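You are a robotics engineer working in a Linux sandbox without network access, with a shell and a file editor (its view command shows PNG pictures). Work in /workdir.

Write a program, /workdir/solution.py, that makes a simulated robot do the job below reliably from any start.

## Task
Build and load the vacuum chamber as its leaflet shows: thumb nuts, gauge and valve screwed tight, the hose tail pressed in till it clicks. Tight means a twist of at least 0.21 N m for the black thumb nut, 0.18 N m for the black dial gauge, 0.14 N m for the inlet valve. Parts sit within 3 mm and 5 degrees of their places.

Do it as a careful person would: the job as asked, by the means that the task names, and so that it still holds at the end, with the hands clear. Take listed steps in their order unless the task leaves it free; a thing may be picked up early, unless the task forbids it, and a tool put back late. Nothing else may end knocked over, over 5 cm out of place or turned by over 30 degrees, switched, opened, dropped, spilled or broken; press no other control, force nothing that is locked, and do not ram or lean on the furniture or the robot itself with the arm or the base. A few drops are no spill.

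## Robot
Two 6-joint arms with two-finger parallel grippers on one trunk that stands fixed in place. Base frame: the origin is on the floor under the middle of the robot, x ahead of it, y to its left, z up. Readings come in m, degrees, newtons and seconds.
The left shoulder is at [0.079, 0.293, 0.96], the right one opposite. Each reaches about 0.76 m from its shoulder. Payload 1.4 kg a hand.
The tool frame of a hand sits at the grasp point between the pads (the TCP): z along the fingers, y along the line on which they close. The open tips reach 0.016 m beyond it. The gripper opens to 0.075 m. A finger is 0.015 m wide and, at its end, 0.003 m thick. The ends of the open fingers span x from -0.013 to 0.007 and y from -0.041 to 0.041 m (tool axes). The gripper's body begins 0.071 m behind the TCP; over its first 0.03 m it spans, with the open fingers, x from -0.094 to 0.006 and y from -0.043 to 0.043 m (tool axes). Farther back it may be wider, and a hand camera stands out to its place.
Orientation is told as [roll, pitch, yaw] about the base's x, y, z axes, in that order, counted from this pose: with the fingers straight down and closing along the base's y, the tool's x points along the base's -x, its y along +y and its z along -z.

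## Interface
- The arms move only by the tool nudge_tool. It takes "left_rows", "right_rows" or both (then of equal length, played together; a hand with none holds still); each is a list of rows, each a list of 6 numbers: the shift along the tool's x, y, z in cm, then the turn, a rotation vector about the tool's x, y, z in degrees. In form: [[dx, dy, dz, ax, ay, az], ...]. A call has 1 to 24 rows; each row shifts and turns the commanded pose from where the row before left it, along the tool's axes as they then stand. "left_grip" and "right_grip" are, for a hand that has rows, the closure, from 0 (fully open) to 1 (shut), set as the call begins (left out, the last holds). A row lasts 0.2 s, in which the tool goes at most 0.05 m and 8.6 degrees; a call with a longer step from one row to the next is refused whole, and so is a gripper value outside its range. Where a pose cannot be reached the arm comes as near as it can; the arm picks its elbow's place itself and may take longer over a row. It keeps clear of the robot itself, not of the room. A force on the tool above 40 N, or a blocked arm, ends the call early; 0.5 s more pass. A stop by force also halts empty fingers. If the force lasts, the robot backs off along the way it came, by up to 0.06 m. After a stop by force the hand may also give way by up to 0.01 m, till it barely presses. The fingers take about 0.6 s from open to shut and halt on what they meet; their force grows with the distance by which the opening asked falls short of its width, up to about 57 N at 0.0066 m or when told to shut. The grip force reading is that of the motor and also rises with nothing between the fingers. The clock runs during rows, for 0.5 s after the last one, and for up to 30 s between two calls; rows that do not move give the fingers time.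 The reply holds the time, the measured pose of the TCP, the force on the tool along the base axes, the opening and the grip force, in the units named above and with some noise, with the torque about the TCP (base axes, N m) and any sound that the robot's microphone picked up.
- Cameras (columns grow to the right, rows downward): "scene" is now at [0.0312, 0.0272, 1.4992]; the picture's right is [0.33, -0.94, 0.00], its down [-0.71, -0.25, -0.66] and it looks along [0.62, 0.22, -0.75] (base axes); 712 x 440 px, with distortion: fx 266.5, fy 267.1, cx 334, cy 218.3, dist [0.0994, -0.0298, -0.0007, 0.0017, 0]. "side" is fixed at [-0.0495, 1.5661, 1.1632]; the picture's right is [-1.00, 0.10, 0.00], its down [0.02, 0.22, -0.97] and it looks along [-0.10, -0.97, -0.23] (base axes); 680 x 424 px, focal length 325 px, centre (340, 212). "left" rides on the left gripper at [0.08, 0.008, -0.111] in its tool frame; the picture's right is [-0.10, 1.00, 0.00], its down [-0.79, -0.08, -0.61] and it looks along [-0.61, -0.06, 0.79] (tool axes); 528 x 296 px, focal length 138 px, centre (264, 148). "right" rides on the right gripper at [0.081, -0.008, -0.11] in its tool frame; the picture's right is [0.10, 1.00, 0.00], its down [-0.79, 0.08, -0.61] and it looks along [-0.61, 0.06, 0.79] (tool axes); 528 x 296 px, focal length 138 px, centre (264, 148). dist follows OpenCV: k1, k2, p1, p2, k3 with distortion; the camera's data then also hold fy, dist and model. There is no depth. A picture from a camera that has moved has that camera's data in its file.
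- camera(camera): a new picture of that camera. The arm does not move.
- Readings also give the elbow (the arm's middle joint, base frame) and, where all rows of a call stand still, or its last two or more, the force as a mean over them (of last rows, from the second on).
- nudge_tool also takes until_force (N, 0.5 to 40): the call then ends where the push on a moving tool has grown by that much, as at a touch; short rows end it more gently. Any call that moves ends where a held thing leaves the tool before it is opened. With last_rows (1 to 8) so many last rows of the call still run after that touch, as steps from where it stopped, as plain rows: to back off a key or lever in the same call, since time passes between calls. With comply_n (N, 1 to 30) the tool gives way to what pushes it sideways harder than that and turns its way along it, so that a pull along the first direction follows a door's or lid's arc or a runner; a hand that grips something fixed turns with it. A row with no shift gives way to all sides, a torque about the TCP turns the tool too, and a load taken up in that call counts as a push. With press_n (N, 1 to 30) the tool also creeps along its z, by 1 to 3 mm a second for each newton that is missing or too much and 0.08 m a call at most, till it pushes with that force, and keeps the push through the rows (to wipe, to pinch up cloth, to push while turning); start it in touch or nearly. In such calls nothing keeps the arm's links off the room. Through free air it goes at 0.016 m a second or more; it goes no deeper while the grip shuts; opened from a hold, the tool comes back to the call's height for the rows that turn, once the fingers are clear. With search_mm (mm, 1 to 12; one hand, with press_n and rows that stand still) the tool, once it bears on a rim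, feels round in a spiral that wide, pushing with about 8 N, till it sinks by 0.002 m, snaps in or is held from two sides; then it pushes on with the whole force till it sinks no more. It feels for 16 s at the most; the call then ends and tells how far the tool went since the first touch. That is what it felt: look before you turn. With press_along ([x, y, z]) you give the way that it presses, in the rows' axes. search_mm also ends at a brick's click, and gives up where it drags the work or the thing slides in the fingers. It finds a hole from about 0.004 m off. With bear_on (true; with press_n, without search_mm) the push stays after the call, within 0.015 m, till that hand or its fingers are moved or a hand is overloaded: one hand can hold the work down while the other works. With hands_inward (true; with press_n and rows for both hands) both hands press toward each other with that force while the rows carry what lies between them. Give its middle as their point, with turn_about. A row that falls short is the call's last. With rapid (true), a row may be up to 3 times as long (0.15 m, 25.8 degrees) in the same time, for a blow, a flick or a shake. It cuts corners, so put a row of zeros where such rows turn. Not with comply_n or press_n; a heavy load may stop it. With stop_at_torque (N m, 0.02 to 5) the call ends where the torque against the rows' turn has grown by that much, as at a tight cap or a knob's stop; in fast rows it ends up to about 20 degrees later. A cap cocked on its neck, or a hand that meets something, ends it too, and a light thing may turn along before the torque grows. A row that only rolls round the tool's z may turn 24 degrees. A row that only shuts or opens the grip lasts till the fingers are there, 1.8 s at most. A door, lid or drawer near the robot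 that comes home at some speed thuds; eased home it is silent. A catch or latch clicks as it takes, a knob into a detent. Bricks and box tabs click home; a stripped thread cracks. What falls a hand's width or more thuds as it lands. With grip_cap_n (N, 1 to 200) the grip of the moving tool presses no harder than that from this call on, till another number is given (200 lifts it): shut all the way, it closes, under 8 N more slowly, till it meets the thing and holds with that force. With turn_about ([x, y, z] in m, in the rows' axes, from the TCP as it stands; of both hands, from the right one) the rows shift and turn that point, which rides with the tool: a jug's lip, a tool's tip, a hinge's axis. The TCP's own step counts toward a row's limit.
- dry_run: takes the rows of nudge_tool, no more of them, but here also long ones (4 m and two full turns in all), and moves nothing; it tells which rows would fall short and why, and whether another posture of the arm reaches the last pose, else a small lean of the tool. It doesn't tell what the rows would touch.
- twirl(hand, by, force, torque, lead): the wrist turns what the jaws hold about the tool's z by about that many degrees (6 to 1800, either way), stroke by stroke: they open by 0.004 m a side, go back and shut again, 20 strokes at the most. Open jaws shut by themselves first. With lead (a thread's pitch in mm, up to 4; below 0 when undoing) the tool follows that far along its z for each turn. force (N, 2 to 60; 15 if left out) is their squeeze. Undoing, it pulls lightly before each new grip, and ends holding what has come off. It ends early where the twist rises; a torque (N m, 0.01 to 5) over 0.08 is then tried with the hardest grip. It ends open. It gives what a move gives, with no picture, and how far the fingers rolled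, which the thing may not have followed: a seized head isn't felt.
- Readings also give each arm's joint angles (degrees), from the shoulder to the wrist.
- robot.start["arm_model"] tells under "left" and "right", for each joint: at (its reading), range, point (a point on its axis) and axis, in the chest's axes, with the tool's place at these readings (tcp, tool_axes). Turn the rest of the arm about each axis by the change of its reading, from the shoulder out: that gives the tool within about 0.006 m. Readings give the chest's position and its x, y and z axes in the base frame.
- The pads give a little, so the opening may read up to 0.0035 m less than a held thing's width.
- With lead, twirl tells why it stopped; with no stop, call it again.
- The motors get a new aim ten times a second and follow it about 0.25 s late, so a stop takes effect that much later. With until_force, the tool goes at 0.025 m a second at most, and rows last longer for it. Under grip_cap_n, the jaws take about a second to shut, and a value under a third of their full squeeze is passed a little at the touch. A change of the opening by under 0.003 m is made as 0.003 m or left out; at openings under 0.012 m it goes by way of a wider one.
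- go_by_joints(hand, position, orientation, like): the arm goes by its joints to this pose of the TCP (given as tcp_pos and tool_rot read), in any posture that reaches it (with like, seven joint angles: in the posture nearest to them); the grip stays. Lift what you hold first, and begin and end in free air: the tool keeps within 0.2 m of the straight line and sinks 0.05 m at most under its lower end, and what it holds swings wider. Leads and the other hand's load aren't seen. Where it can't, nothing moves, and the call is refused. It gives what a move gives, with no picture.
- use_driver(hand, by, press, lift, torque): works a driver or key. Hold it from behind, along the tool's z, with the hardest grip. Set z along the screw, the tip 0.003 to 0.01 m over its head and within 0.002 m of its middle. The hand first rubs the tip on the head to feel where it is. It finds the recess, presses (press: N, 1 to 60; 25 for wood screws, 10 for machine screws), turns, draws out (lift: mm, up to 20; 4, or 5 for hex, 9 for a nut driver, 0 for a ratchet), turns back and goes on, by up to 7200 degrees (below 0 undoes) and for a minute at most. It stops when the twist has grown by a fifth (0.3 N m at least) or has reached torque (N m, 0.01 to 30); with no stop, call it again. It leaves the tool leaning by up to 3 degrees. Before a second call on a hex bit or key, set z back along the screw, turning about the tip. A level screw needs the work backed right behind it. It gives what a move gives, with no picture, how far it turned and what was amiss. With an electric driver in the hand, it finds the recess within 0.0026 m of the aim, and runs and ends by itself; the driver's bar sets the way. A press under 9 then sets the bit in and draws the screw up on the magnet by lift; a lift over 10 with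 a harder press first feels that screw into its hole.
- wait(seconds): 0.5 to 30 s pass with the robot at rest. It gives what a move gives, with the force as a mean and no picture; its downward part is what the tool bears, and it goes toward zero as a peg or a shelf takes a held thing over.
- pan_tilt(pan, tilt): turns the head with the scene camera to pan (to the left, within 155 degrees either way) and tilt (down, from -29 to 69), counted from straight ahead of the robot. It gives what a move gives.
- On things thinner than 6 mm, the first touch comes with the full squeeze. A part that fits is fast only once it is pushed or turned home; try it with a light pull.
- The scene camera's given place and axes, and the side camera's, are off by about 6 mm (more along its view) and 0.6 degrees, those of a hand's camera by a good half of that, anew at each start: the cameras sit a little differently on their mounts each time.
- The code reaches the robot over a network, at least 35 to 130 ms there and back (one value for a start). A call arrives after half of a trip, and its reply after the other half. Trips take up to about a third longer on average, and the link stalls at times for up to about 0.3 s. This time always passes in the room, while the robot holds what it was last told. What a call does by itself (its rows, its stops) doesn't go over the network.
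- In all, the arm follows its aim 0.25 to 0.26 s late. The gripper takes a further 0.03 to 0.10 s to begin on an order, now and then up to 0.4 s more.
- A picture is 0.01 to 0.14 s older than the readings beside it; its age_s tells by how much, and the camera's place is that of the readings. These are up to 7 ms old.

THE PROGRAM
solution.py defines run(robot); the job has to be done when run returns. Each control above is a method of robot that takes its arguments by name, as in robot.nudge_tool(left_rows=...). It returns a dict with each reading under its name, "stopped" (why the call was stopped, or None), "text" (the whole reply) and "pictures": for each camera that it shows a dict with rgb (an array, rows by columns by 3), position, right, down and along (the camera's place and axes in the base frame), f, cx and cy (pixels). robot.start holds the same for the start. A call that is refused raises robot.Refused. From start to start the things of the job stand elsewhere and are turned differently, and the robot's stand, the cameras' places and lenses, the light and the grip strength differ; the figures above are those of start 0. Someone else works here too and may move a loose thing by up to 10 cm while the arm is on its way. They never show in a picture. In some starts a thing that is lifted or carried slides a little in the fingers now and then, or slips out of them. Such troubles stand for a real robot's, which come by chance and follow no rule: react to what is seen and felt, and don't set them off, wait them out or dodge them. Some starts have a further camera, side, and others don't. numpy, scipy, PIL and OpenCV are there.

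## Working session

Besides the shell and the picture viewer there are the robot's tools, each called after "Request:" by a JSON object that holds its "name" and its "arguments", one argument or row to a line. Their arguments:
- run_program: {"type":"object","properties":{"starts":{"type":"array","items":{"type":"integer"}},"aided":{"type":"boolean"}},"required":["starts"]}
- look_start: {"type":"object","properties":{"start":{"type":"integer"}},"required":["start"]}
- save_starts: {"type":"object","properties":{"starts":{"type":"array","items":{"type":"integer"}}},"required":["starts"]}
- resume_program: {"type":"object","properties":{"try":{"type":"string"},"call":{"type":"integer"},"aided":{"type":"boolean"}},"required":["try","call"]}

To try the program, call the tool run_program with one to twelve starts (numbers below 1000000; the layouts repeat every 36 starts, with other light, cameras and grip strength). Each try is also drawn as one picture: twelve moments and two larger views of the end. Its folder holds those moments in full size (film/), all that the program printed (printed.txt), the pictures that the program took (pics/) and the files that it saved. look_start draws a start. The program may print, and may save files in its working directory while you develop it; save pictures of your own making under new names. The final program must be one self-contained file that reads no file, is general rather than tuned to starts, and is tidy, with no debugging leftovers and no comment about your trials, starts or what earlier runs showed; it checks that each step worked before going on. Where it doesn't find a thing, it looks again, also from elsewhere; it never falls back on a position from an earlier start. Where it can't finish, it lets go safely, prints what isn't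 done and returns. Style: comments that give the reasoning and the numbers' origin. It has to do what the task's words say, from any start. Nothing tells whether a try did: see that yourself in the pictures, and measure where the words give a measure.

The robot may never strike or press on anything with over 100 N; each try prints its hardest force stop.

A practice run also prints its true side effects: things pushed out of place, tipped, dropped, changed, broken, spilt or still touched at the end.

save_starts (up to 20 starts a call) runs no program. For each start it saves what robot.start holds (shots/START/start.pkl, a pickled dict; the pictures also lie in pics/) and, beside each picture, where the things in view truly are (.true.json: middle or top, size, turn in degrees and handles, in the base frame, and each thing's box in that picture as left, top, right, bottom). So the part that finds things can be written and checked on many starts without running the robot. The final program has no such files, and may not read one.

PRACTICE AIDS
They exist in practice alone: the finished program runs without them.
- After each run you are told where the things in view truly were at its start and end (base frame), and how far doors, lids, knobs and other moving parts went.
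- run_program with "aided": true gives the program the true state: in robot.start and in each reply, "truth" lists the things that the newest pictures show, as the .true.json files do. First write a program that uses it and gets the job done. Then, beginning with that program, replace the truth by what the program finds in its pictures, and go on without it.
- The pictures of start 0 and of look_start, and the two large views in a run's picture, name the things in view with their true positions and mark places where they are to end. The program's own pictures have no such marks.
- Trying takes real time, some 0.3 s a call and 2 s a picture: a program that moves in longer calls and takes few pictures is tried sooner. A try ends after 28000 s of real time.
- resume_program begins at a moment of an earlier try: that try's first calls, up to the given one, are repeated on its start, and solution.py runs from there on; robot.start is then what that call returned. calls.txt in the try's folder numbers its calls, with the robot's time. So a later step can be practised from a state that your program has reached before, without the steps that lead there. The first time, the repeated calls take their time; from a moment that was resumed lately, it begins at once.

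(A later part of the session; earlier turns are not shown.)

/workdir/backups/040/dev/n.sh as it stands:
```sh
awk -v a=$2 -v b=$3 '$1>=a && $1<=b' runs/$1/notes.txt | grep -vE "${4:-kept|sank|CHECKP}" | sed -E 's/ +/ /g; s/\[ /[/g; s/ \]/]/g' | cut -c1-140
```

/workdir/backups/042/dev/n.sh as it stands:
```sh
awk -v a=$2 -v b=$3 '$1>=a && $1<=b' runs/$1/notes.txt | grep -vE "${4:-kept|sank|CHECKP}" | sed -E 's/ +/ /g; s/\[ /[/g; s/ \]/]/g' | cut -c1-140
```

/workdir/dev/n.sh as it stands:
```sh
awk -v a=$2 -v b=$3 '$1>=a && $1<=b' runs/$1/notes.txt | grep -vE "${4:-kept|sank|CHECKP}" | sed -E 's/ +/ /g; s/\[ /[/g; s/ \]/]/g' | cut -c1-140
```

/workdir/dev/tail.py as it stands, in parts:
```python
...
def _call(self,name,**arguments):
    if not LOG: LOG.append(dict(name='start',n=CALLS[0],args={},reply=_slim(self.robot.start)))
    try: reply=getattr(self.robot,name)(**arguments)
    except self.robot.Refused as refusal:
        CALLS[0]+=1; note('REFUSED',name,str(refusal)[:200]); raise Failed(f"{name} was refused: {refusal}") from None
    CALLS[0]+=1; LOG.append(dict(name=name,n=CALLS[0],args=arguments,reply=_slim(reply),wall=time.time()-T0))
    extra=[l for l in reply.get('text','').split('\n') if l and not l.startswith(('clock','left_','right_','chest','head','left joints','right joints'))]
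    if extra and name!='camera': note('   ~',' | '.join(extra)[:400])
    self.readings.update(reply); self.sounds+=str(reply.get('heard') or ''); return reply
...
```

```bash
cd /workdir; for s in 36 37 38 40 43 49 57 59; do echo "== $s $(tail -1 runs/042_start$s/notes.txt) $(ls runs/042_start$s/pics | wc -l)"; bash dev/n.sh 042_start$s 0 3000 | grep -E "FAILED|SLID" | cut -c1-110 ; done; cat src/m_screwing.py
```

```text
== 36  992 wall 3977.40 cpu 124.97 436
== 37 1071 wall 3244.82 cpu 340.32 490
 51 FAILED the fingers do not get round the cradle
 58 FAILED the left arm was stopped: stopped in row 17 (left hand): the force on the tool passed its limit at 
 79 FAILED the fingers do not get round the cradle
 97 FAILED the fingers do not get round the cradle
 150 FAILED the base is not where it was
 511 FAILED the left arm was stopped: stopped in row 6 (left hand): the held thing left the tool; the commande
 749 FAILED the right arm was stopped: stopped in row 8 (right hand): the held thing left the tool; the comman
 947 FAILED the nut is not where it was
 970 FAILED the fingers do not get round the nut
 997 FAILED the fingers do not get round the nut
1019 FAILED the fingers do not get round the nut
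1042 FAILED the fingers do not get round the nut
1066 FAILED the fingers do not get round the nut
== 38 1383 wall 4873.40 cpu 210.01 612
 515 FAILED the lid does not go into its seat
 657 FAILED the lid does not go into its seat
1238 FAILED the right arm was stopped: stopped in row 9 (right hand): the held thing left the tool; the comman
== 40 1093 wall 4116.62 cpu 198.13 528
 335 FAILED the red gasket is not where it was
 622 FAILED the nut is not where it was
== 43 1657 wall 4991.82 cpu 551.04 812
 54 FAILED the nut is not where it was
 434 FAILED the left arm was stopped: stopped in row 9 (left hand): the held thing left the tool; the commande
 639 FAILED the lid does not go into its seat
 757 FAILED the lid does not go into its seat
 912 FAILED the lid does not go into its seat
1060 FAILED the lid does not go into its seat
1380 FAILED the fingers have slipped off the nut
1390 FAILED the fingers have slipped off the nut
1445 FAILED the base is not where it was
1513 FAILED the base is not where it was
1578 FAILED the nut is not where it was
1619 FAILED neither hand can take the nut
1653 FAILED neither hand can take the nut
== 49 1092 wall 4342.06 cpu 159.29 492
 656 FAILED the nut is not where it was
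== 57 1320 wall 4556.61 cpu 198.78 574
 239 FAILED the blank does not come to rest over its seat
 330 FAILED the blank does not come to rest over its seat
1077 FAILED the right arm was stopped: stopped in row 5 (right hand): the held thing left the tool; the comman
1103 FAILED the fingers closed to 0.0 mm on the valve
== 59  985 wall 3892.60 cpu 135.71 460


# ---------------------------------------------------------------------------
# Screwing and pressing. With the fingers upright the arms hardly reach the lid, so the
# hand stays leaned and circles the screw's axis, stroke by stroke.
# ---------------------------------------------------------------------------

TURNS = np.arange(-270, 271, 5) * DEG  # of the hand about a screw, counted from facing away from the shoulder
QUICK, SLOW = 16 * DEG, 7.5 * DEG  # per row
# N m. Turning freely, the joints' friction reads 0 to 0.11; so a reading this much over "tight" proves it.
SURE_TWIST, AIMED_TWIST = 0.16, 0.20


class Thread:
    """How a kind of part is screwed: the twist that makes it tight (N m) and how that grows on its seat (N m a
    degree), pitch and way from where the thread takes it to just over its seat (mm), its pinch, the opening to
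    swing back with (mm), and the turn after which its faces repeat (degrees; 0 for round)."""

    def __init__(self, tight, growth, pitch, way, pinch, opening, faces=0):
        self.tight, self.growth, self.pinch, self.faces = tight, growth / DEG, pinch, faces * DEG
        self.pitch, self.way, self.opening = pitch * MM / (2 * np.pi), way * MM, opening * MM


THREADS = {"nut": Thread(0.21, 0.007, 1.25, 7.1, (30, 4, 15), 52),
           "valve": Thread(0.14, 0.014, 1.3, 3.5, (19, 32, 43.7), 42),
           "gauge": Thread(0.18, 0.022, 1.3, 3.5, (22, 36, 52), 74, 90)}
RUNNING_SQUEEZE = 16  # N
BEAR_DOWN = pushing(-EZ, -EZ)


class Crank:
    """One arm's grip on an upright screw, and the range of turns that it can hold it at."""

    def __init__(self, arm, at, grip, space, opening):
        self.arm, self.grip, self.at, self.lead, self.squeeze = arm, grip, at.copy(), np.zeros(3), 0
        out = at[:2] - arm.chain.root[:2]
        angles = np.arctan2(out[1], out[0]) + TURNS - yaw_of(grip.T @ pose(FINGERS_DOWN))
        q = np.stack([self.joints(angles), self.joints(angles, LIFT * EZ)])
        able = arm.room(q).min(0) > 5 * DEG
        able[able] = space.clearance(q[0, able], opening) > 2 * MM
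        runs = [list(run) for good, run in itertools.groupby(range(len(angles)), lambda k: able[k]) if good]
        run = max(runs, key=lambda run: len(run) - 0.01 * abs(TURNS[run].mean()), default=[0])
        self.low, self.high = angles[run[0]], angles[run[-1]]
        self.span = self.high - self.low

    def joints(self, angles, shift=0.0):
        poses = np.tile(np.eye(4), (len(angles), 1, 1))
        poses[:, :3, :3], poses[:, :3, 3] = about(2, np.asarray(angles)), self.at + shift
        return self.arm.chain.solve(poses @ self.grip.T)

    @property
    def angle(self):
        middle = (self.low + self.high) / 2
        return middle + wrapped(yaw_of(self.arm.tool @ inverse(self.grip.T)) - middle)

    @property
    def point(self):
        return inverse(self.grip.T)[:3, 3]

    @property
    def off_axis(self):
        return apply(self.arm.tool, self.point) - self.at

    def swing(self, to, shift, step, **options):
        """Circle the axis to an angle, `step` a row, and end `shift` from it."""
        count = int(max(abs(to - self.angle) / step, norm(shift - self.off_axis) / (4 * MM))) + 2
        speed = np.minimum(np.minimum(np.arange(count) + 1, count - np.arange(count)), 2.0)
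        share = np.cumsum(speed) / speed.sum()
        path = self.joints(self.angle + share * (to - self.angle), self.off_axis + np.outer(share, shift - self.off_axis))
        if np.isnan(path).any():
            raise Failed(f"out of the {self.arm.side} arm's reach")
        self.arm.follow(path, at=self.point, rapid=True, **options)

    def swing_back(self, to, opening):
        """With open fingers. Each swing ends off the axis by much the same, so the next one is led by that."""
        self.arm.set_opening(opening)
        self.swing(to, self.lead, QUICK, wait=True)
        self.lead, self.squeeze = np.clip(self.lead - 0.6 * self.off_axis, -5 * MM, 5 * MM), 0
        self.centre(to)

    def centre(self, angle):
        lead = np.zeros(3)
        for _ in range(5):
            note("     off", self.off_axis * 1000, (self.angle - angle) / DEG)  #dev
            if norm(self.off_axis[:2]) > 4.5 * MM:
                self.swing(angle, lead, SLOW)
                lead = lead - 0.6 * self.off_axis
            elif abs(self.off_axis[2]) > 4 * MM:
                self.arm.swing_to(self.arm.tool[2, 3] - self.off_axis[2])
            else:
                return
        raise Failed(f"the {self.arm.side} hand does not get round the screw")


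class Screwing(Arranging):
    def best_crank(self, thing):
        thread, things = THREADS[thing.kind], self.standing([thing])
        cranks = [Crank(arm, thing.T[:3, 3], Grip((0, 0), 90 * DEG, lean, *thread.pinch), Space(arm, things), thread.opening)
                  for arm in self.arms for lean in LEANS[1:]]
        crank = max(cranks, key=lambda crank: min(crank.span, 200 * DEG) - abs(crank.grip.lean - 20 * DEG))
        if crank.span < max(thread.faces + 10 * DEG, 25 * DEG):
            raise Failed(f"neither hand can turn the {thing.kind}")
        return crank

    def start_angle(self, crank, thing):
        """The farthest back that the fingers can take a screw."""
        faces = THREADS[thing.kind].faces
        return crank.high - ((crank.high - yaw_of(thing.T)) % faces if faces else 0)

    def take_up(self, thing):
        """Bring the open fingers of the better hand round a screw."""
        crank, thread = self.best_crank(thing), THREADS[thing.kind]
        arm, angles = crank.arm, np.linspace(crank.low, crank.high, 7)
        note("CRANK", thing.kind, arm.side, crank.span / DEG, crank.grip.lean / DEG)  #dev
        self.make_room(arm, np.vstack([crank.joints(angles), crank.joints(angles, LIFT * EZ)]))
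        arm.set_opening(thread.opening)
        self.go(arm, crank.joints([self.start_angle(crank, thing)], LIFT * EZ)[0])
        view = self.look(arm)
        correction = self.anchored(view, self.one("base"))
        yaws = np.arange(-24, 25, 8) * DEG if thread.faces else [0]
        fit = max((self.fit([view], thing, (0.5, 0.5, 2, 0.5, 0.5, 5), thing.T @ flat(yaw=yaw)) for yaw in yaws),
                  key=lambda fit: fit.match - 0.3 * abs(yaw_of(fit.T @ inverse(thing.T))))
        note("  screw", (fit.T[:3, 3] - thing.T[:3, 3]) * 1000, turn_vector(fit.T @ inverse(thing.T)) / DEG, fit.match, fit.seen)  #dev
        if fit.match > 0.25 * thing.plainness:  # else the grip will tell whether it is there
            thing.T = flat(*thing.T[:3, 3], yaw_of(fit.T))
        crank.at = apply(inverse(correction), thing.T[:3, 3])
        crank.swing(self.start_angle(crank, thing), np.zeros(3), SLOW)
        crank.centre(self.start_angle(crank, thing))
        return crank

    def turn_by(self, crank, thing, angle, squeeze, step):
        """Turn a screw in by up to this angle, with a new grip if need be; returns the twist read at the end."""
        thread, arm = THREADS[thing.kind], crank.arm
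        if crank.angle - crank.low < min(angle, 20 * DEG):
            crank.swing_back(self.start_angle(crank, thing), thread.opening)
        start, closing = crank.angle, squeeze != crank.squeeze
        angle, crank.squeeze = min(angle, start - crank.low), squeeze
        sink = np.clip(thing.slack, 0, thread.pitch * angle)
        if closing and not arm.at_ease:
            arm.rest()
        arm.set_opening(0)
        try:
            crank.swing(start - angle, crank.off_axis * [1, 1, 0] - sink * EZ, step, push=BEAR_DOWN, wait=closing,
                        hold=2 if step == SLOW else 0, grip_cap_n=squeeze)
        finally:
            thing.T = lifted(thing.T, -sink) @ flat(yaw=crank.angle - start)
            thing.slack -= thread.pitch * (start - crank.angle)
            crank.at[2] -= sink
        note("   turned", thing.kind, (thread.way - thing.slack) / thread.pitch / DEG, "lag", (angle - start + crank.angle) / DEG, "Mz", arm.reading("moment")[2], "F", arm.reading("contact_force"), "off", crank.off_axis * 1000, arm.opening * 1000)  #dev
        if arm.opening < crank.grip.width - 5 * MM or norm(crank.off_axis[:2]) > 12 * MM:
            raise Failed(f"the fingers have slipped off the {thing.kind}")
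        if thread.faces:  # its faces lie against the pads
            thing.T = nearest_turn(flat(*thing.T[:3, 3], crank.angle), thing.T, round(2 * np.pi / thread.faces))
        return arm.reading("moment")[2]

    def screw(self, thing, tighten=True):
        """Run a screw down with a grip that would slip before the thread strips, then tighten it in short steps.

        Returns how far it was turned.
        """
        thread, crank, slack = THREADS[thing.kind], self.take_up(thing), thing.slack
        while thing.slack > thread.pitch * 20 * DEG:
            self.turn_by(crank, thing, thing.slack / thread.pitch, RUNNING_SQUEEZE, QUICK)
        while tighten:
            if thing.slack < -thread.way - 3 * MM:  # it may not have followed the light grip at all
                raise Failed(f"the {thing.kind} turns without getting tight")
            angle = np.clip((thread.tight + AIMED_TWIST - thing.twist) / thread.growth, 8 * DEG, 50 * DEG)
            thing.twist = self.turn_by(crank, thing, angle, FULL_SQUEEZE, SLOW)
            tighten = thing.twist < thread.tight + SURE_TWIST
        crank.arm.rest()
        crank.arm.grip(thread.opening)
        crank.arm.rise(LIFT)
        return (slack - thing.slack) / thread.pitch

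    def press_home(self, tail):
        """Press the hose tail, which stands in the valve, harder and harder till it clicks."""
        poses, *rest = self.on_table(tail)
        plan = best_plan(self.arms, tail, [(self.random.permutation(poses)[:12], *rest)])  # each try differs
        if not plan.arm:
            raise Failed("neither hand can press the hose tail")
        arm, point = plan.arm, self.reach_for(plan, tail, side_room=6 * MM)[:3, 3]
        self.close_on(arm, tail, plan.grip)
        read, clicked = arm.read(), self.link.heard()
        for force in range(14, 51, 6):
            arm.bear(read, point, -force * EZ)
            clicked = self.link.heard("click", "snap")
            note("   press", force, (arm.chain.tool(arm.read()) - arm.chain.tool(read))[:3, 3] * 1000, arm.reading("contact_force"), arm.opening * 1000)  #dev
            if clicked or norm(arm.reading("contact_force")) > 32:  # the robot stops at 40 N
                break
        arm.bear(read, point, 0 * EZ)
        fast = clicked or self.stands_pull(arm, tail)
        arm.rest()
        arm.grip(20 * MM)
        arm.rise(LIFT + 10 * MM)
        if not fast:
            raise Failed("the hose tail does not click in")

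    def stands_pull(self, arm, tail):
        """Pull with so light a grip that the fingers slide up a tail that is fast; a loose one comes along."""
        other = self.other(arm)
        eyes = [arm] + [other] * self.watch(other, apply(tail.T, tail.corners), arm.tool @ arm.mount)
        arm.rest()
        arm.grip(16 * MM)
        arm.grip(0, grip_cap_n=2)
        arm.rise(8 * MM)
        views = [self.look(hand) for hand in eyes]
        for view in views:
            self.anchored(view, self.one("base"))
        home = self.one("valve").T @ pose(at=VALVE_TOP * MM * EZ)
        fit = max((self.fit(views, tail, (1, 1, 1, 2, 2, 1), lifted(home, by * MM), (2, 1.5, 1.5)) for by in range(0, 15, 2)),
                  key=lambda fit: fit.match)
        note("   pulled", (fit.T - home)[:3, 3] * 1000, fit.match)  #dev
        return fit.T[2, 3] - home[2, 3] < 2 * MM
```

```bash
cd /workdir && bash dev/n.sh 042_start37 36 160 "jogged|watch|sank|kept|candidate|CHECKP" | head -70
```

```text
 36 SITE [0.4 0.08 0.74]
 36 ASIDE cradle left 0.86 1.50 24.00 [573.9 139.5 739.4] yaw 176.5 tilt 0.0 [610. 210. 740.] yaw 30.0 tilt 0.0
 39 sight cradle [0.36 -2.06 0.87] 0.24 0.68 0.89
 41 sight cradle [-0.14 -0.12 0.45] -0.10 0.67 0.89
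 51 at grasp [-10.26 3.49 29.01] [-1.53 5.35 -1.86]
 51 FAILED the fingers do not get round the cradle
 57 inspected cradle [574.12 137.29 740.] 0.75 [574.1 138.8 740.8] yaw -3.4 tilt 0.7
 57 ASIDE cradle left 0.86 1.51 24.00 [574.1 138.8 739.4] yaw -3.4 tilt 0.0 [610. 210. 740.] yaw 30.0 tilt 0.0
 58 ~ stops so far: 1, the hardest at 40 N | stopped in row 17 (left hand): the force on the tool passed its limit at 40 N (the readings are
 58 FAILED the left arm was stopped: stopped in row 17 (left hand): the force on the tool passed its limit at 40 N (the readings are from af
 59 ~ stops so far: 1, the hardest at 40 N
 60 ~ stops so far: 1, the hardest at 40 N
 61 ~ stops so far: 1, the hardest at 40 N
 62 ~ stops so far: 1, the hardest at 40 N
 64 ~ stops so far: 1, the hardest at 40 N
 65 inspected cradle [574.15 138.8 740.] 0.79 [575.5 138. 739.5] yaw -3.2 tilt 1.0
 65 ASIDE cradle left 0.86 1.51 24.00 [575.5 138. 739.4] yaw -3.2 tilt 0.0 [610. 210. 740.] yaw 30.0 tilt 0.0
 66 ~ stops so far: 1, the hardest at 40 N
 67 sight cradle [-0.64 0.19 0.62] -0.26 0.61 0.94
 68 ~ stops so far: 1, the hardest at 40 N
 69 sight cradle [-0.46 0.37 0.2] -0.01 0.60 0.94
 70 ~ stops so far: 1, the hardest at 40 N
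 71 ~ stops so far: 1, the hardest at 40 N
 72 ~ stops so far: 1, the hardest at 40 N
 73 ~ stops so far: 1, the hardest at 40 N
 74 ~ stops so far: 1, the hardest at 40 N
 75 ~ stops so far: 1, the hardest at 40 N
 76 ~ stops so far: 1, the hardest at 40 N
 77 ~ stops so far: 1, the hardest at 40 N
 78 ~ stops so far: 1, the hardest at 40 N
 79 ~ stops so far: 1, the hardest at 40 N
 79 at grasp [-6.56 1.07 31.6] [0.69 4.11 -0.69]
 79 FAILED the fingers do not get round the cradle
 80 ~ stops so far: 1, the hardest at 40 N
 81 ~ stops so far: 1, the hardest at 40 N
 82 ~ stops so far: 1, the hardest at 40 N
 84 ~ stops so far: 1, the hardest at 40 N
 85 inspected cradle [574.38 138.53 740.] 0.71 [574.6 139.4 741.1] yaw 176.7 tilt 3.3
 85 ASIDE cradle left 0.86 1.51 24.00 [574.6 139.4 739.4] yaw 176.7 tilt 0.0 [610. 210. 740.] yaw 30.0 tilt 0.0
 86 ~ stops so far: 1, the hardest at 40 N
 87 sight cradle [1.47 0.68 -0.25] 0.24 0.56 0.91
 88 ~ stops so far: 1, the hardest at 40 N
 89 sight cradle [0.11 0.26 -1.12] 0.06 0.58 0.91
 90 ~ stops so far: 1, the hardest at 40 N
 91 ~ stops so far: 1, the hardest at 40 N
 92 ~ stops so far: 1, the hardest at 40 N
 93 ~ stops so far: 1, the hardest at 40 N
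 94 ~ stops so far: 1, the hardest at 40 N
 95 ~ stops so far: 1, the hardest at 40 N
 96 ~ stops so far: 1, the hardest at 40 N
 97 ~ stops so far: 1, the hardest at 40 N
 97 at grasp [-16.04 0.18 -0.21] [2.04 4.4 0.18]
 97 FAILED the fingers do not get round the cradle
 98 ~ stops so far: 1, the hardest at 40 N
 99 ~ stops so far: 1, the hardest at 40 N
 100 ~ stops so far: 1, the hardest at 40 N
 102 ~ stops so far: 1, the hardest at 40 N
 103 inspected cradle [576.14 140.33 740.] 0.79 [574.5 139.4 741.4] yaw 176.9 tilt 0.8
 103 ASIDE cradle left 0.86 1.51 24.00 [574.5 139.4 739.4] yaw 176.9 tilt 0.0 [610. 210. 740.] yaw 30.0 tilt 0.0
 104 ~ stops so far: 1, the hardest at 40 N
 105 sight cradle [1.94 1.49 -0.09] -0.10 0.66 0.94
 106 ~ stops so far: 1, the hardest at 40 N
 107 sight cradle [0.23 0.15 -0.32] 0.07 0.69 0.91
 108 ~ stops so far: 1, the hardest at 40 N
 109 ~ stops so far: 1, the hardest at 40 N
 110 ~ stops so far: 1, the hardest at 40 N
 111 ~ stops so far: 1, the hardest at 40 N
 112 ~ stops so far: 1, the hardest at 40 N
 113 ~ stops so far: 1, the hardest at 40 N
 114 ~ stops so far: 1, the hardest at 40 N
```

View /workdir/runs/042_start37/film.png

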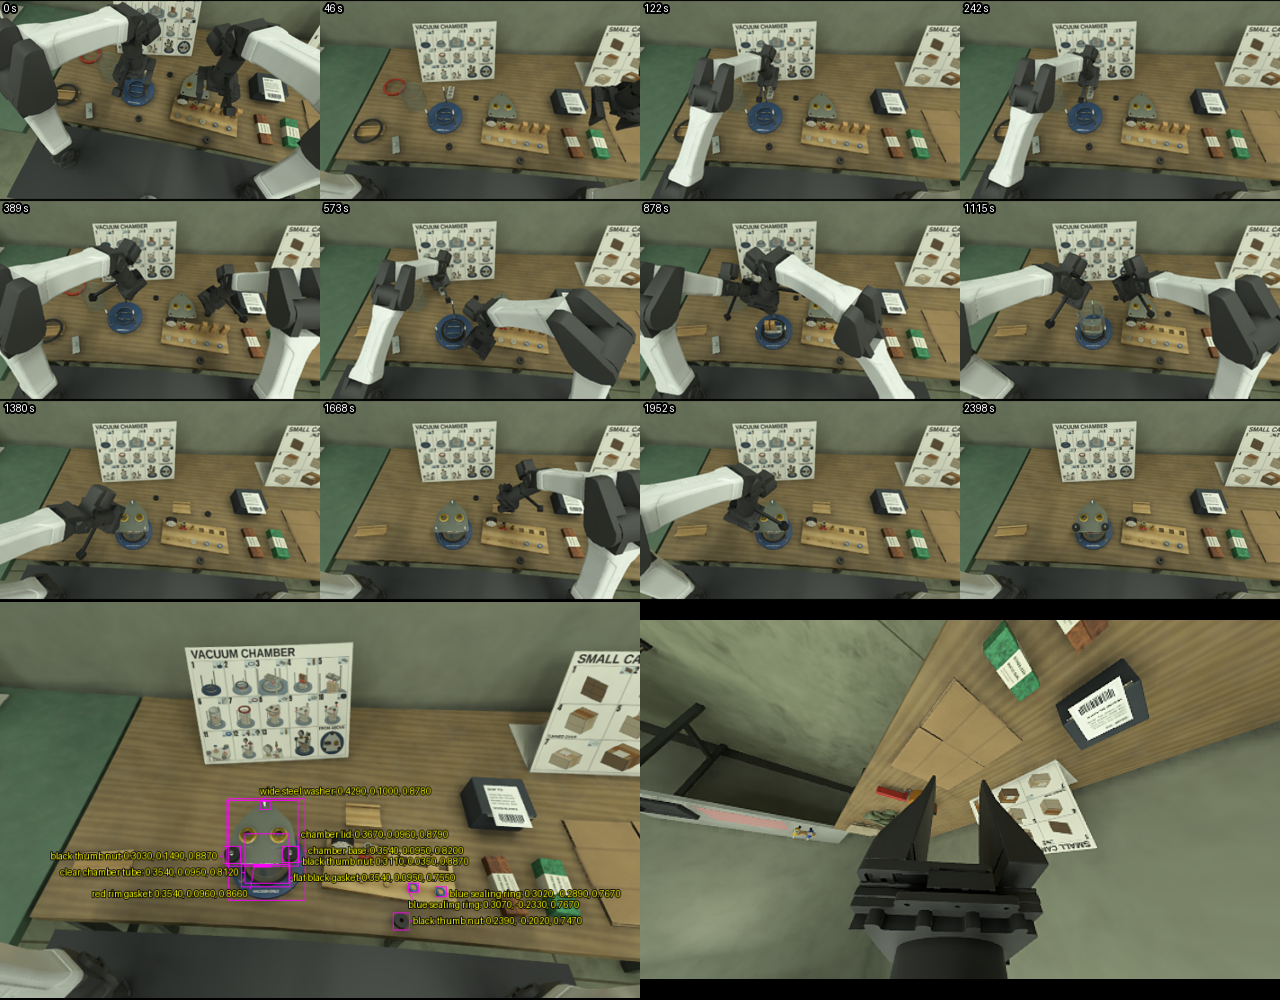

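```bash
cd /workdir && sed -i "s/startswith(('clock',/startswith(('stops so far','clock',/" dev/tail.py; cat src/h_planning.py; cat dev/lib.py | cut -c1-200
```

```text
# ---------------------------------------------------------------------------
# Keeping clear. An arm is a cloud of balls (x, y, z, radius); the robot itself keeps
# clear only of its own body.
# ---------------------------------------------------------------------------

def finger_balls():
    """One finger with its pad at y = 0: a wedge, narrow at the tip. Rows: z, back edge's x, thickness."""
    balls = []
    for z, back, thick in ((14, -6, 3), (10.5, -9.5, 3.4), (6, -13.5, 4), (0, -19, 4.8), (-8, -26, 6), (-17, -34, 9),
                           (-28, -45, 14), (-42, -60, 20), (-57, -94, 26)):
        r = thick / 2
        count = int((FINGER_FRONT - back - thick) / max(1.7 * r, 4)) + 2
        balls += [(x, r, z, r) for x in np.linspace(back + r, FINGER_FRONT - r, count)]
    return np.array(balls)


FINGER_BALLS = finger_balls()


def hand_balls(sign, opening):
    fingers = FINGER_BALLS + [0, opening / MM / 2, 0, 0]
    plate = [(x, y, -80, 14) for x in np.linspace(-82, -6, 5) for y in (-31, -10.5, 10.5, 31)]
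    motor = [(-44, 0, z, 31) for z in (-110, -135, -160, -185)] + [(-82, 0, -102, 14)]
    camera = [(x, sign * x / 10, -120, 7) for x in range(-10, 75, 10)] + [(87, 8.5 * sign, -119, 17)]
    return np.vstack([fingers, fingers * [1, -1, 1, 1], plate, motor, camera]) * MM


def arm_balls(arm, q, opening):
    """Middles (..., n, 3) and radii for joint angles q: the links, the hand, then what it holds."""
    T, points, axes = arm.chain.frames(q)
    hand = hand_balls(arm.chain.sign, opening)
    if arm.held:
        hand = np.vstack([hand, np.insert(apply(arm.in_hand, arm.held.corners), 3, 0, axis=1)])
    shoulder, elbow, knuckle, wrist = (points[..., k, :] for k in (1, 2, 3, 4))
    out = arm.chain.sign * axes[..., 4, :]
    links = [wrist + 0.06 * out, knuckle + 0.04 * out] + [
        a + share * (b - a) for a, b in ((knuckle, elbow), (elbow, shoulder)) for share in (0, 0.2, 0.4, 0.6)]
    middles = np.concatenate([np.stack(links, -2),
                              hand[:, :3] @ np.swapaxes(T[..., :3, :3], -1, -2) + T[..., None, :3, 3]], -2)
    return middles, np.r_[np.full(len(links), 0.045), hand[:, 3]]


LINK_BALLS = 10
TRUNK = [box((-100, 172), (-440, 440), (770, 880)), Round(50, (865, 1600))]  # with the margin that the robot keeps


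class Space:
    """What one arm has to keep clear of: the table, the trunk, the things, and the other arm in some postures."""

    def __init__(self, arm, things, other=None, postures=None):
        self.arm, self.things, self.other = arm, list(things) + [Thing("trunk", np.eye(4), TRUNK)], None
        if other:
            middles, radii = arm_balls(other, np.array([other.q] if postures is None else postures), other.opening)
            kept = (radii > 4 * MM) | (np.arange(len(radii)) % 4 == 0)
            self.other = middles[:, kept].reshape(-1, 3), np.tile(radii[kept], len(middles))

    def gaps(self, q, opening, far=0.03):
        """Each ball's gap to the nearest obstacle, up to `far`."""
        middles, radii = arm_balls(self.arm, q, opening)
        points, radii = middles.reshape(-1, 3), np.broadcast_to(radii, middles.shape[:-1]).ravel()
        gap = np.minimum(points[:, 2] - TABLE - radii, far)
        for thing in self.things:
            reach = apply(thing.T, thing.corners)
            near = np.all((points > reach.min(0) - (far + radii)[:, None])
                          & (points < reach.max(0) + (far + radii)[:, None]), 1)
            if near.any():
                gap[near] = np.minimum(gap[near], thing.distance(points[near], far + radii[near]) - radii[near])
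        if self.other:
            near = (((radii > 4 * MM) | (np.arange(len(radii)) % middles.shape[-2] % 4 == 0))
                    & np.all((points > self.other[0].min(0) - 0.15) & (points < self.other[0].max(0) + 0.15), 1))
            # The robot's own guard bends a move that brings the arms within a few centimetres.
            between = (cdist(points[near], self.other[0]) - self.other[1]).min(1) - radii[near] - 0.025
            gap[near] = np.minimum(gap[near], between)
        return gap.reshape(middles.shape[:-1])

    def clearance(self, q, opening):
        return self.gaps(q, opening).min(-1)

    def crowding(self, q, opening):
        """0 with room all round; grows as the links, the fingertips or the rest of the hand come near things."""
        hand = hand_balls(self.arm.chain.sign, opening)
        back = np.r_[np.full(LINK_BALLS, 0.3), norm(hand[:, [0, 2]] - [0, 0.015])]
        gaps = self.gaps(q, opening)[..., :len(back)]
        share = np.clip(gaps / np.minimum(2 * MM + 0.11 * back, 0.025), 0.01, 1)
        return sum(1 / share[..., (back >= low) & (back < high)].min(-1) - 1
                   for low, high in ((0, 0.02), (0.02, 0.06), (0.06, 0.29), (0.29, 1)))

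    def leg(self, a, b):
        count = int(np.abs((b - a) * [0.6, 0.6, 0.5, 0.3, 0.2, 0.15]).sum() / 0.015) + 2
        return np.linspace(a, b, count)

    def route(self, start, goal, opening, margin, least_x):
        """Joint angles from start to goal with `margin` all round; near its ends, with what these have."""
        ends = self.chain_points(np.array([start, goal]))
        at_ends = self.gaps(np.array([start, goal]), opening) - 1.5 * MM

        def clear(a, b):
            path = self.leg(a, b)
            points = self.chain_points(path)
            gone = norm(points[:, None] - ends).max(-1)
            wanted = np.minimum((at_ends + 0.15 * gone[..., None]).min(1), margin)
            return points[:, 0, 0].min() > min(least_x, *ends[:, 0, 0]) - 0.02 and np.all(self.gaps(path, opening) >= wanted)

        def taut(corners):
            for _ in range(24):  # cut corners, so that a load is carried no higher than it has to be
                k, (back, on) = random.integers(1, len(corners) - 1), random.uniform(0.15, 1, 2)
                cut = [corners[k] + share * (corners[k + way] - corners[k]) for way, share in ((-1, back), (1, on))]
                if clear(*cut):
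                    corners[k:k + 1] = cut
            return np.vstack([self.leg(a, b) for a, b in zip(corners, corners[1:])])

        if clear(start, goal):
            return self.leg(start, goal)
        random = np.random.default_rng(0)
        trees = [[start]], [[goal]]
        for attempt in range(240):
            tree, other = trees[attempt % 2], trees[1 - attempt % 2]
            branch = tree[0] if attempt < 40 else tree[random.integers(len(tree))]
            via = self.higher(branch[-1], other[0][0], random)
            if via is not None and clear(branch[-1], via):
                tree.append(branch + [via])
                for far_branch in sorted(other, key=lambda b: len(b) + norm(b[-1] - via))[:4]:
                    if clear(via, far_branch[-1]):
                        return taut((tree[-1] + far_branch[::-1])[::1 - 2 * (attempt % 2)])
        return None

    def chain_points(self, q):
        T = self.arm.chain.tool(q)
        return np.stack([T[..., :3, 3], T[..., :3, :3] @ np.array([0.087, 0, -0.119]) + T[..., :3, 3]], -2)

    def higher(self, q, toward, random):
        """A random posture above q; the hand tips outward where it has to, to get that high."""
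        chain = self.arm.chain
        if random.random() < 0.4:
            q = q + random.uniform(0, 0.6) * (toward - q) + random.normal(0, 8 * DEG, 6)
        T = chain.tool(q)
        out = unit((T[:3, 3] - chain.root) * [1, 1, 0])
        by = random.uniform(0.03, 0.2) * (EZ + np.r_[random.normal(0, 0.25, 2), 0] * (random.random() < 0.5))
        by -= random.uniform(0, 0.12) * out * (random.random() < 0.3)
        for tip in np.arange(0, 50, 10) * DEG:
            via = chain.solve(pose(turn(tip * np.cross(out, EZ)) @ T[:3, :3], T[:3, 3] + by))
            if self.arm.room(via) > 2 * DEG:
                return via
        return None
"""dev: loads src/*.py into one namespace and adds offline helpers"""
import glob, pickle, sys, os, json
sys.path.insert(0,'/workdir/dev')
for _f in sorted(glob.glob('/workdir/src/*.py')): exec(compile(open(_f).read(),_f,'exec'))
from mont import mont
np.set_printoptions(precision=3,suppress=True,linewidth=170)
def read_tool(s,h): return pose(Rotation.from_euler('xyz',s[h+'_tool_rot'],degrees=True).as_matrix()@FINGERS_DOWN,s[h+'_tcp_pos'])
def draw(v,items,scale=3,boxsize=None,centre=None,masked=True,rot=False,col=(255,0,255)):
    im=cv2.resize(v.rgb,None,fx=scale,fy=scale,interpolation=cv2.INTER_CUBIC); U=[np.zeros((0,2))]
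    for m,T in items:
        o=Outline(v,m,T,[i for i in items if i[0] is not m and not isinstance(i[0][0],Wire)],masked); U.append(o.at)
        for u in (o.at+.5)*scale-.5: cv2.circle(im,(int(round(u[0])),int(round(u[1]))),0 if scale<4 else 1,col,-1)
    if boxsize is not None:
        U=np.vstack(U); c=v.project(np.array(centre)) if centre is not None else (U.min(0)+U.max(0))/2 if len(U) else v.middle
        bw,bh=(boxsize,boxsize) if np.isscalar(boxsize) else boxsize
        x0=int(np.clip(c[0]*scale-bw/2,0,im.shape[1]-bw)); y0=int(np.clip(c[1]*scale-bh/2,0,im.shape[0]-bh)); im=im[y0:y0+bh,x0:x0+bw]
    return np.ascontiguousarray(im[::-1,::-1] if rot else im)
def shape_fit(views,poses,make,P,free,reach=1.5,iters=4,spread=(1,1,1,.2,.2,.2),masked=True,others=(),quiet=False):
    """shape parameters (mm) and one pose per view, each held toward its start"""
    P0=list(poses); W=np.diag(1/(np.array(spread)*np.repeat([MM,DEG],3))**2)
    for it in range(iters):
        nf=len(free); H=np.zeros((nf,nf)); bb=np.zeros(nf); st=[]; ss=0;sw=0
        for v,To,Tp in zip(views,poses,P0):
            mk=(lambda P: make(P,v)) if make.__code__.co_argcount==2 else make
            o=Outline(v,mk(P),To,others,masked); eye=inverse(o.to_camera)[:3,3]; Js=[]
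            if len(o.at)<6: st.append((np.zeros((6,6)),np.zeros((6,nf)),np.zeros(6))); continue
            for k in free:
                X2=np.vstack([c for s in mk({**P,k:P[k]+1e-4}) for c in s.curves(eye)])[:,:3]
                Js.append(((o.pixels(X2[o.shown])-o.at)*o.normals).sum(1)/1e-4 if len(X2)==len(o.shown) else np.zeros(len(o.at)))
            Js=np.stack(Js,1); d,w=o.measure(reach); w=o.weights*w/(1+(d/(reach*.5))**2)**2/.25; J=o.jacobian(); back=inverse(To)@Tp
            A=np.linalg.inv(J.T@(J*w[:,None])+W); B=J.T@(Js*w[:,None]); c=J.T@(w*d)+W@np.r_[back[:3,3],turn_vector(back)]
            H+=Js.T@(Js*w[:,None])-B.T@A@B; bb+=Js.T@(w*d)-B.T@A@c; st.append((A,B,c)); ss+=(w*d*d).sum(); sw+=w.sum()
        x=np.linalg.solve(H+np.eye(nf)*.3,bb)
        P={**P,**{k:P[k]+dx for k,dx in zip(free,x)}}; poses=[To@nudged(A@(c-B@x)) for To,(A,B,c) in zip(poses,st)]
    if not quiet: print({k:round(float(P[k]),2) for k in free},'rms',round(np.sqrt(ss/sw),3))
    return P,poses
def ortho(V,To,z,ext,res=.25,centre=(0,0),mode='median',hide=None):
    xs=np.arange(-ext,ext,res)+res/2; X=np.stack(np.meshgrid(xs+centre[0],-xs+centre[1]),-1); X=np.dstack([X,np.full(X.shape[:2],z)])*MM; out=[]
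    for k,v in enumerate(V):
        T=To[k] if isinstance(To,list) else To
        uv=v.project(apply(T,X)); im=sample(v.rgb,uv).astype(np.float32); im[~v.usable(uv)]=np.nan; out.append(im)
    import warnings; warnings.simplefilter('ignore')
    return np.nan_to_num((np.nanmedian if mode=='median' else np.nanmean)(out,0)).clip(0,255).astype(np.uint8)
def ticks(im,x0,y1,res,step=10):
    h,w=im.shape[:2]; im=np.ascontiguousarray(im)
    for x in np.arange(np.ceil(x0/step)*step,x0+w*res,step): u=int((x-x0)/res); cv2.line(im,(u,0),(u,8),(255,0,255)); cv2.putText(im,f'{x:.0f}',(u-8,20),0,.35,(255,0,255))
    for y in np.arange(np.floor(y1/step)*step,y1-h*res,-step): u=int((y1-y)/res); cv2.line(im,(0,u),(8,u),(255,0,255)); cv2.putText(im,f'{y:.0f}',(10,u+4),0,.35,(255,0,255))
    return im
class FakeLink:
    def __init__(s,start): s.readings=dict(start); s.pic=None
    def call(s,name,**k): return {'pictures':s.pic}
def replay(run,start=None):
    """arms and views of a logged run"""
    L=pickle.load(open(f'/workdir/runs/{run}/log.pkl','rb'))
    st=L[0]['start'] if 'start' in L[0] else pickle.load(open(f'/workdir/shots/{start}/start.pkl','rb'))
    link=FakeLink(st); arms={h:Arm(link,h) for h in ('left','right')}; V=[]
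    for i,l in enumerate(L):
        if l['name']=='camera':
            c=l['args']['camera']; link.readings.update(l['state']); link.pic=l['pics']
            V.append(arms[c].look() if c in arms else View(l['pics'][c])); V[-1].index=i; V[-1].state=l['state']
    return L,arms,V
def load1():
    """start 1 close-ups (009) and base views (006), bundle adjusted"""
    L,arms,V=replay('009_start1',1); L6,_,V6=replay('006_start1',1)
    cal,P,P6=pickle.load(open('/workdir/runs/009_start1/cal.pkl','rb'))
    for h in arms: arms[h].offsets,arms[h].mount=cal[h]
    for v,T in zip(V+V6,P+P6): v.T=T
    return arms,V,V6
def sideview(v,T,xr,zr,res=.25,y=0,step=None):
    """picture resampled on the plane y=const of frame T (mm)"""
    xs=np.arange(xr[0],xr[1],res)+res/2; zs=np.arange(zr[1],zr[0],-res)-res/2
    X,Z=np.meshgrid(xs,zs); P=np.dstack([X,0*X+y,Z])*MM
    uv=v.project(apply(T,P)); im=sample(v.rgb,uv); im[~v.usable(uv)]=0
    return ticks(im,xr[0],zr[1],res,step or (10 if res<.6 else 50))
def facing(v,x,y,z=.74):
    """frame at (x,y,z) whose -y points to the camera"""
    d=np.array([x,y])-v.T[:2,3]; return flat(x,y,z,np.arctan2(d[1],d[0])-np.pi/2)
def top(V,T,z,ext,res=.25,centre=(0,0),mode='median'): return ticks(ortho(V,T,z,ext,res,centre,mode),centre[0]-ext,centre[1]+ext,res)
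def show(ims,cols,scale=1,out='/tmp/m.png'): mont([np.ascontiguousarray(i) for i in ims],cols,scale,rot=False,out=out)
def nearest(V,p,n,margin=12):
    vs=[v for v in V if v.arm and v.usable(v.project(np.array(p))+np.array([[0,0],[margin,0],[-margin,0],[0,margin],[0,-margin]])).all()]
    return sorted(vs,key=lambda v:apply(inverse(v.T),p)[2])[:n]
def measure_part(V,make,P,T,free,n=12,others=(),h=.01,spread=(4,4,3,.5,.5,3),reaches=(4,3,2,1.5,1.5),masked=True):
    vs=nearest(V,T[:3,3]+h*EZ,n)
    for i in range(2):
        f=Fit(vs,make(P),T,spread,others,reaches=reaches if i==0 else (2,1.5),start=None if i==0 else f.T)
        P,poses=shape_fit(vs,[f.T]*len(vs),make,P,free,reach=2 if i==0 else 1.5,iters=4,spread=(1,1,1,.2,.2,.2),others=others,quiet=i==0)
    print('  at',f.T[:3,3]*1000,'yaw',yaw_of(f.T)/DEG,'tilt',tilt_of(f.T)/DEG,'match',round(f.match,2),len(vs))
    return P,vs,poses
from PIL import Image
def load_log(run):
    d=glob.glob(f'/workdir/runs/{int(run):03d}_*')[0] if str(run).isdigit() else f'/workdir/runs/{run}'
    L=pickle.load(open(d+'/log.pkl','rb')); state={}
    fs={c:sorted(glob.glob(d+f'/pics/*_{c}.png'),key=lambda f:int(os.path.basename(f).split('_')[0])) for c in ('left','right','scene','side')}
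    for l in L:
        state={**state,**l['reply']}; l['state']=state
        for c,p in (l['reply'].get('pictures') or {}).items():
            if fs[c]: p['file']=fs[c].pop(0)
    return L
def with_rgb(pics): return {c:{**p,'rgb':np.array(Image.open(p['file']).convert('RGB'))} for c,p in pics.items() if 'file' in p}
def log_views(L,cal=None):
    link=FakeLink({**L[0]['reply'],'pictures':with_rgb(L[0]['reply']['pictures'])}); arms={h:Arm(link,h) for h in ('left','right')}; V=[]
    if cal:
        for h in arms: arms[h].offsets,arms[h].mount,arms[h].chain.root=cal[h]
    for l in L:
        if l['name']=='camera':
            c=l['args']['camera']; link.readings.update(l['state']); link.pic=with_rgb(l['reply']['pictures'])
            V.append(arms[c].look() if c in arms else View(link.pic[c])); V[-1].n=l['n']; V[-1].state=l['state']
    return arms,V
KIND={'chamber base':'base','flat black gasket':'black gasket','red rim gasket':'red gasket','clear chamber tube':'tube','white blank cradle':'cradle','steel sinker weight':'sinker','chamber lid':'lid
def truth(s):
    out={}
    for f in glob.glob(f'/workdir/shots/{s}/pics/*.true.json'):
        for t in json.load(open(f))['things']:
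            k=KIND.get(t['name'],t['name']); T=flat(*t['centre'][:2],t['foot_top_z'][0],t['yaw']*DEG)
            if k=='lid': T=T@flat(0,-.0125,0)
            if not any(norm(T[:3,3]-U[:3,3])<.005 for U in out.get(k,[])): out.setdefault(k,[]).append(T)
    return out
exec(open('/workdir/dev/tail.py').read().replace('Link.call=_call',''))
def note(*a): print(*[f'{x:.2f}' if isinstance(x,float) else x for x in a])
def checkpoint(*a): pass
def snapshot(*a): pass
class NoRobot: start={}
def load_state(run,n,cls=None):
    d=glob.glob(f'/workdir/runs/{int(run):03d}_*')[0] if str(run).isdigit() else f'/workdir/runs/{run}'
    return undump(cls or globals().get('Job',Cell),NoRobot(),pickle.load(open(f'{d}/state_{n}.pkl','rb')))
def view_at(L,c,n):
    l=[l for l in L if l['n']==n and l['name']=='camera'][0]; side=l['args']['camera']
    c.link.readings.update(l['state']); pics=with_rgb(l['reply']['pictures']); c.link.call=lambda *a,**k:{'pictures':pics}
    v=c.look({a.side:a for a in c.arms}.get(side)); v.n=n; return v
def cams(L): return [(l['n'],l['args']['camera'][0]) for l in L if l['name']=='camera']
def crop(v,p,scale=8,size=(640,480),items=(),rot=True):
    return draw(v,list(items),scale,size,np.array(p),rot=rot)
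def load_snaps(run): return {d['n']:d for d in pickle.load(open(f'/workdir/runs/{run}/snaps.pkl','rb'))}
def from_snap(L,d):
    """cell, worker, seat and the views of one sight_seat"""
    d=copy.deepcopy(d); c=undump(Job,NoRobot(),d); s=dict(d['seat']); kind,T,eyes=s.pop('kind'),s.pop('T'),s.pop('eyes')
    seat=Seat.__new__(Seat); seat.__dict__.update(s); seat.target=Thing(kind,T) if kind in('rod','port') else c.one(kind)
    V=[view_at(L,c,d['n']+1+k) for k in range(len(eyes))]; seat.eyes=[v.arm for v in V]
    return c,V[0].arm,seat,V
def true_at(L,n):
    out={}
    for t in [l for l in L if l['n']==n][0]['reply'].get('truth') or []: out.setdefault(KIND.get(t['name'],t['name']),[]).append(t)
    return out
def scatter(x,y,c=None,ylim=None,size=(500,400),title=''):
    x,y=np.array(x,float),np.array(y,float); w,h=size; im=np.full((h,w,3),255,np.uint8); x0,x1=np.percentile(x,[0,100]); y0,y1=ylim or (y.min(),y.max())
    U=lambda a:int(30+(a-x0)/(x1-x0)*(w-40)); V=lambda b:int(h-20-(b-y0)/(y1-y0)*(h-30))
    for a in np.linspace(x0,x1,7): cv2.line(im,(U(a),0),(U(a),h-20),(220,)*3); cv2.putText(im,f'{a:.1f}',(U(a)-12,h-6),0,.35,(0,0,0))
    for b in np.linspace(y0,y1,7): cv2.line(im,(30,V(b)),(w,V(b)),(220,)*3); cv2.putText(im,f'{b:.1f}',(0,V(b)+4),0,.35,(0,0,0))
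    for k,(a,b) in enumerate(zip(x,y)): t=0 if c is None else float(np.clip(c[k],0,1)); cv2.circle(im,(U(a),V(b)),1,(int(255*t),0,int(255*(1-t))),-1)
    cv2.putText(im,title,(40,20),0,.5,(0,0,0)); return im
```

```bash
cd /workdir && bash dev/n.sh 042_start37 114 160 "stops so|jogged|watch|sank|kept|candidate|CHECKP|anchor" | head -30;  bash dev/n.sh 042_start37 940 1000 "stops so|watch|kept|candidate|CHECKP|anchor" | head -50
```

```text
 114 at grasp [0.81 -0.54 0.34] [2.16 -0.97 1.57]
 115 opening 29.70 16.7
 117 held [-0.31 -0.01 0.5] [-0.09 -0.24 0.35] 0.65 0.65 0.70 29.70
 124 ASIDE nut right 0.58 0.91 18.00 [276.9 107.5 740.5] yaw 0.0 tilt 0.0 [470. -270. 740.] yaw 130.0 tilt 0.0
 124 no way right 0.02
 128 sight nut [1.28 0.53 1.39] -0.00 0.99 0.85
 130 sight nut [-0.55 -1.02 2.15] -0.00 0.96 0.87
 134 at grasp [-0.58 1.24 1.09] [-0.7 -0.68 -0.16]
 135 opening 28.50 37.6
 137 held [0.45 -0.18 0.47] [0. 0.52 0.] 0.92 0.58 0.57 28.50
 145 DRAG left 12.89 12.00 [-28.5 -69.36 -0.5] [-40.25 -20.35 31.41]
 148 sight base [-1.22 0.17 -1.23] 1.17 0.46 0.78
 150 sight base [-1.7 1.18 -2.3] -1.33 0.29 0.78
 150 FAILED the base is not where it was
 160 inspected base [424.29 149.53 740.] 1.03 [425. 148.9 742.6] yaw -89.0 tilt 0.6
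 160 SITE [0.35 0.09 0.74]
 160 DRAG left 10.85 47.00 [-78.01 -58.91 -0.5] [35.06 29.02 29.81]
 940 turned nut 1936.15 lag 0.42 Mz 0.06 F [-1.6 -0.1 2.5] off [-1.9 -0.92 -1.04] 28.70
 941 off [0.86 0.02 0.48] 0.84
 942 turned nut 2044.18 lag 0.62 Mz 0.05 F [-0.6 -2. 1.2] off [1.17 -0.3 0.1] 28.90
 945 PLAN nut left 0.50 24.00 30.00
 947 sight nut [-1.47 -16.08 0.56] -5.00 0.47 0.82
 947 FAILED the nut is not where it was
 957 inspected nut [239.4 -202.98 740.] 0.98 [238.9 -202.8 743.1] yaw 0.0 tilt 0.3
 957 PLAN nut left 0.50 24.00 30.00
 961 sight nut [-0.13 -16.5 0.45] -5.00 0.44 0.82
 963 sight nut [0.08 0.21 0.9] -5.00 0.36 0.85
 964 jogged [-0.1 -5.63 -0.] [-0.7 0.84 -0.]
 965 jogged [-0.7 0.84 -0.] [-0.82 -0.03 -0.]
 966 jogged [-0.82 -0.03 -0.] [-0.66 -0.03 -0.]
 967 sank -7.24 6.64 0.78
 968 sank -6.64 6.57 0.78
 969 sank -6.57 6.49 0.78
 970 sank -6.49 6.49 0.78
 970 at grasp [1.26 -2.52 6.49] [-1.73 1.31 5.23]
 970 FAILED the fingers do not get round the nut
 981 inspected nut [238.87 -219.13 740.] 0.68 [236.9 -203.8 743.2] yaw -121.6 tilt 0.7
 981 PLAN nut left 0.51 24.00 30.00
 985 sight nut [1.49 -15.64 0.54] 5.00 0.44 0.82
 987 sight nut [2.67 1.43 0.96] -0.00 0.35 0.83
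 988 jogged [3.33 -11.16 -0.] [1.2 -6.03 -0.]
 989 jogged [1.2 -6.03 -0.] [1.03 -3.87 -0.]
 990 jogged [1.03 -3.87 -0.] [1.08 -3.94 -0.]
 991 jogged [1.08 -3.94 -0.] [1.22 -3.68 -0.]
 992 jogged [1.22 -3.68 -0.] [1.15 -3.7 -0.]
 993 jogged [1.15 -3.7 -0.] [1.07 -3.76 -0.]
 994 sank -7.03 6.38 0.78
 995 sank -6.38 6.38 0.78
 996 sank -6.38 6.38 0.78
 997 sank -6.38 6.31 0.78
 997 at grasp [-0.66 1.46 6.31] [-1.18 1.2 0.48]
 997 FAILED the fingers do not get round the nut
```

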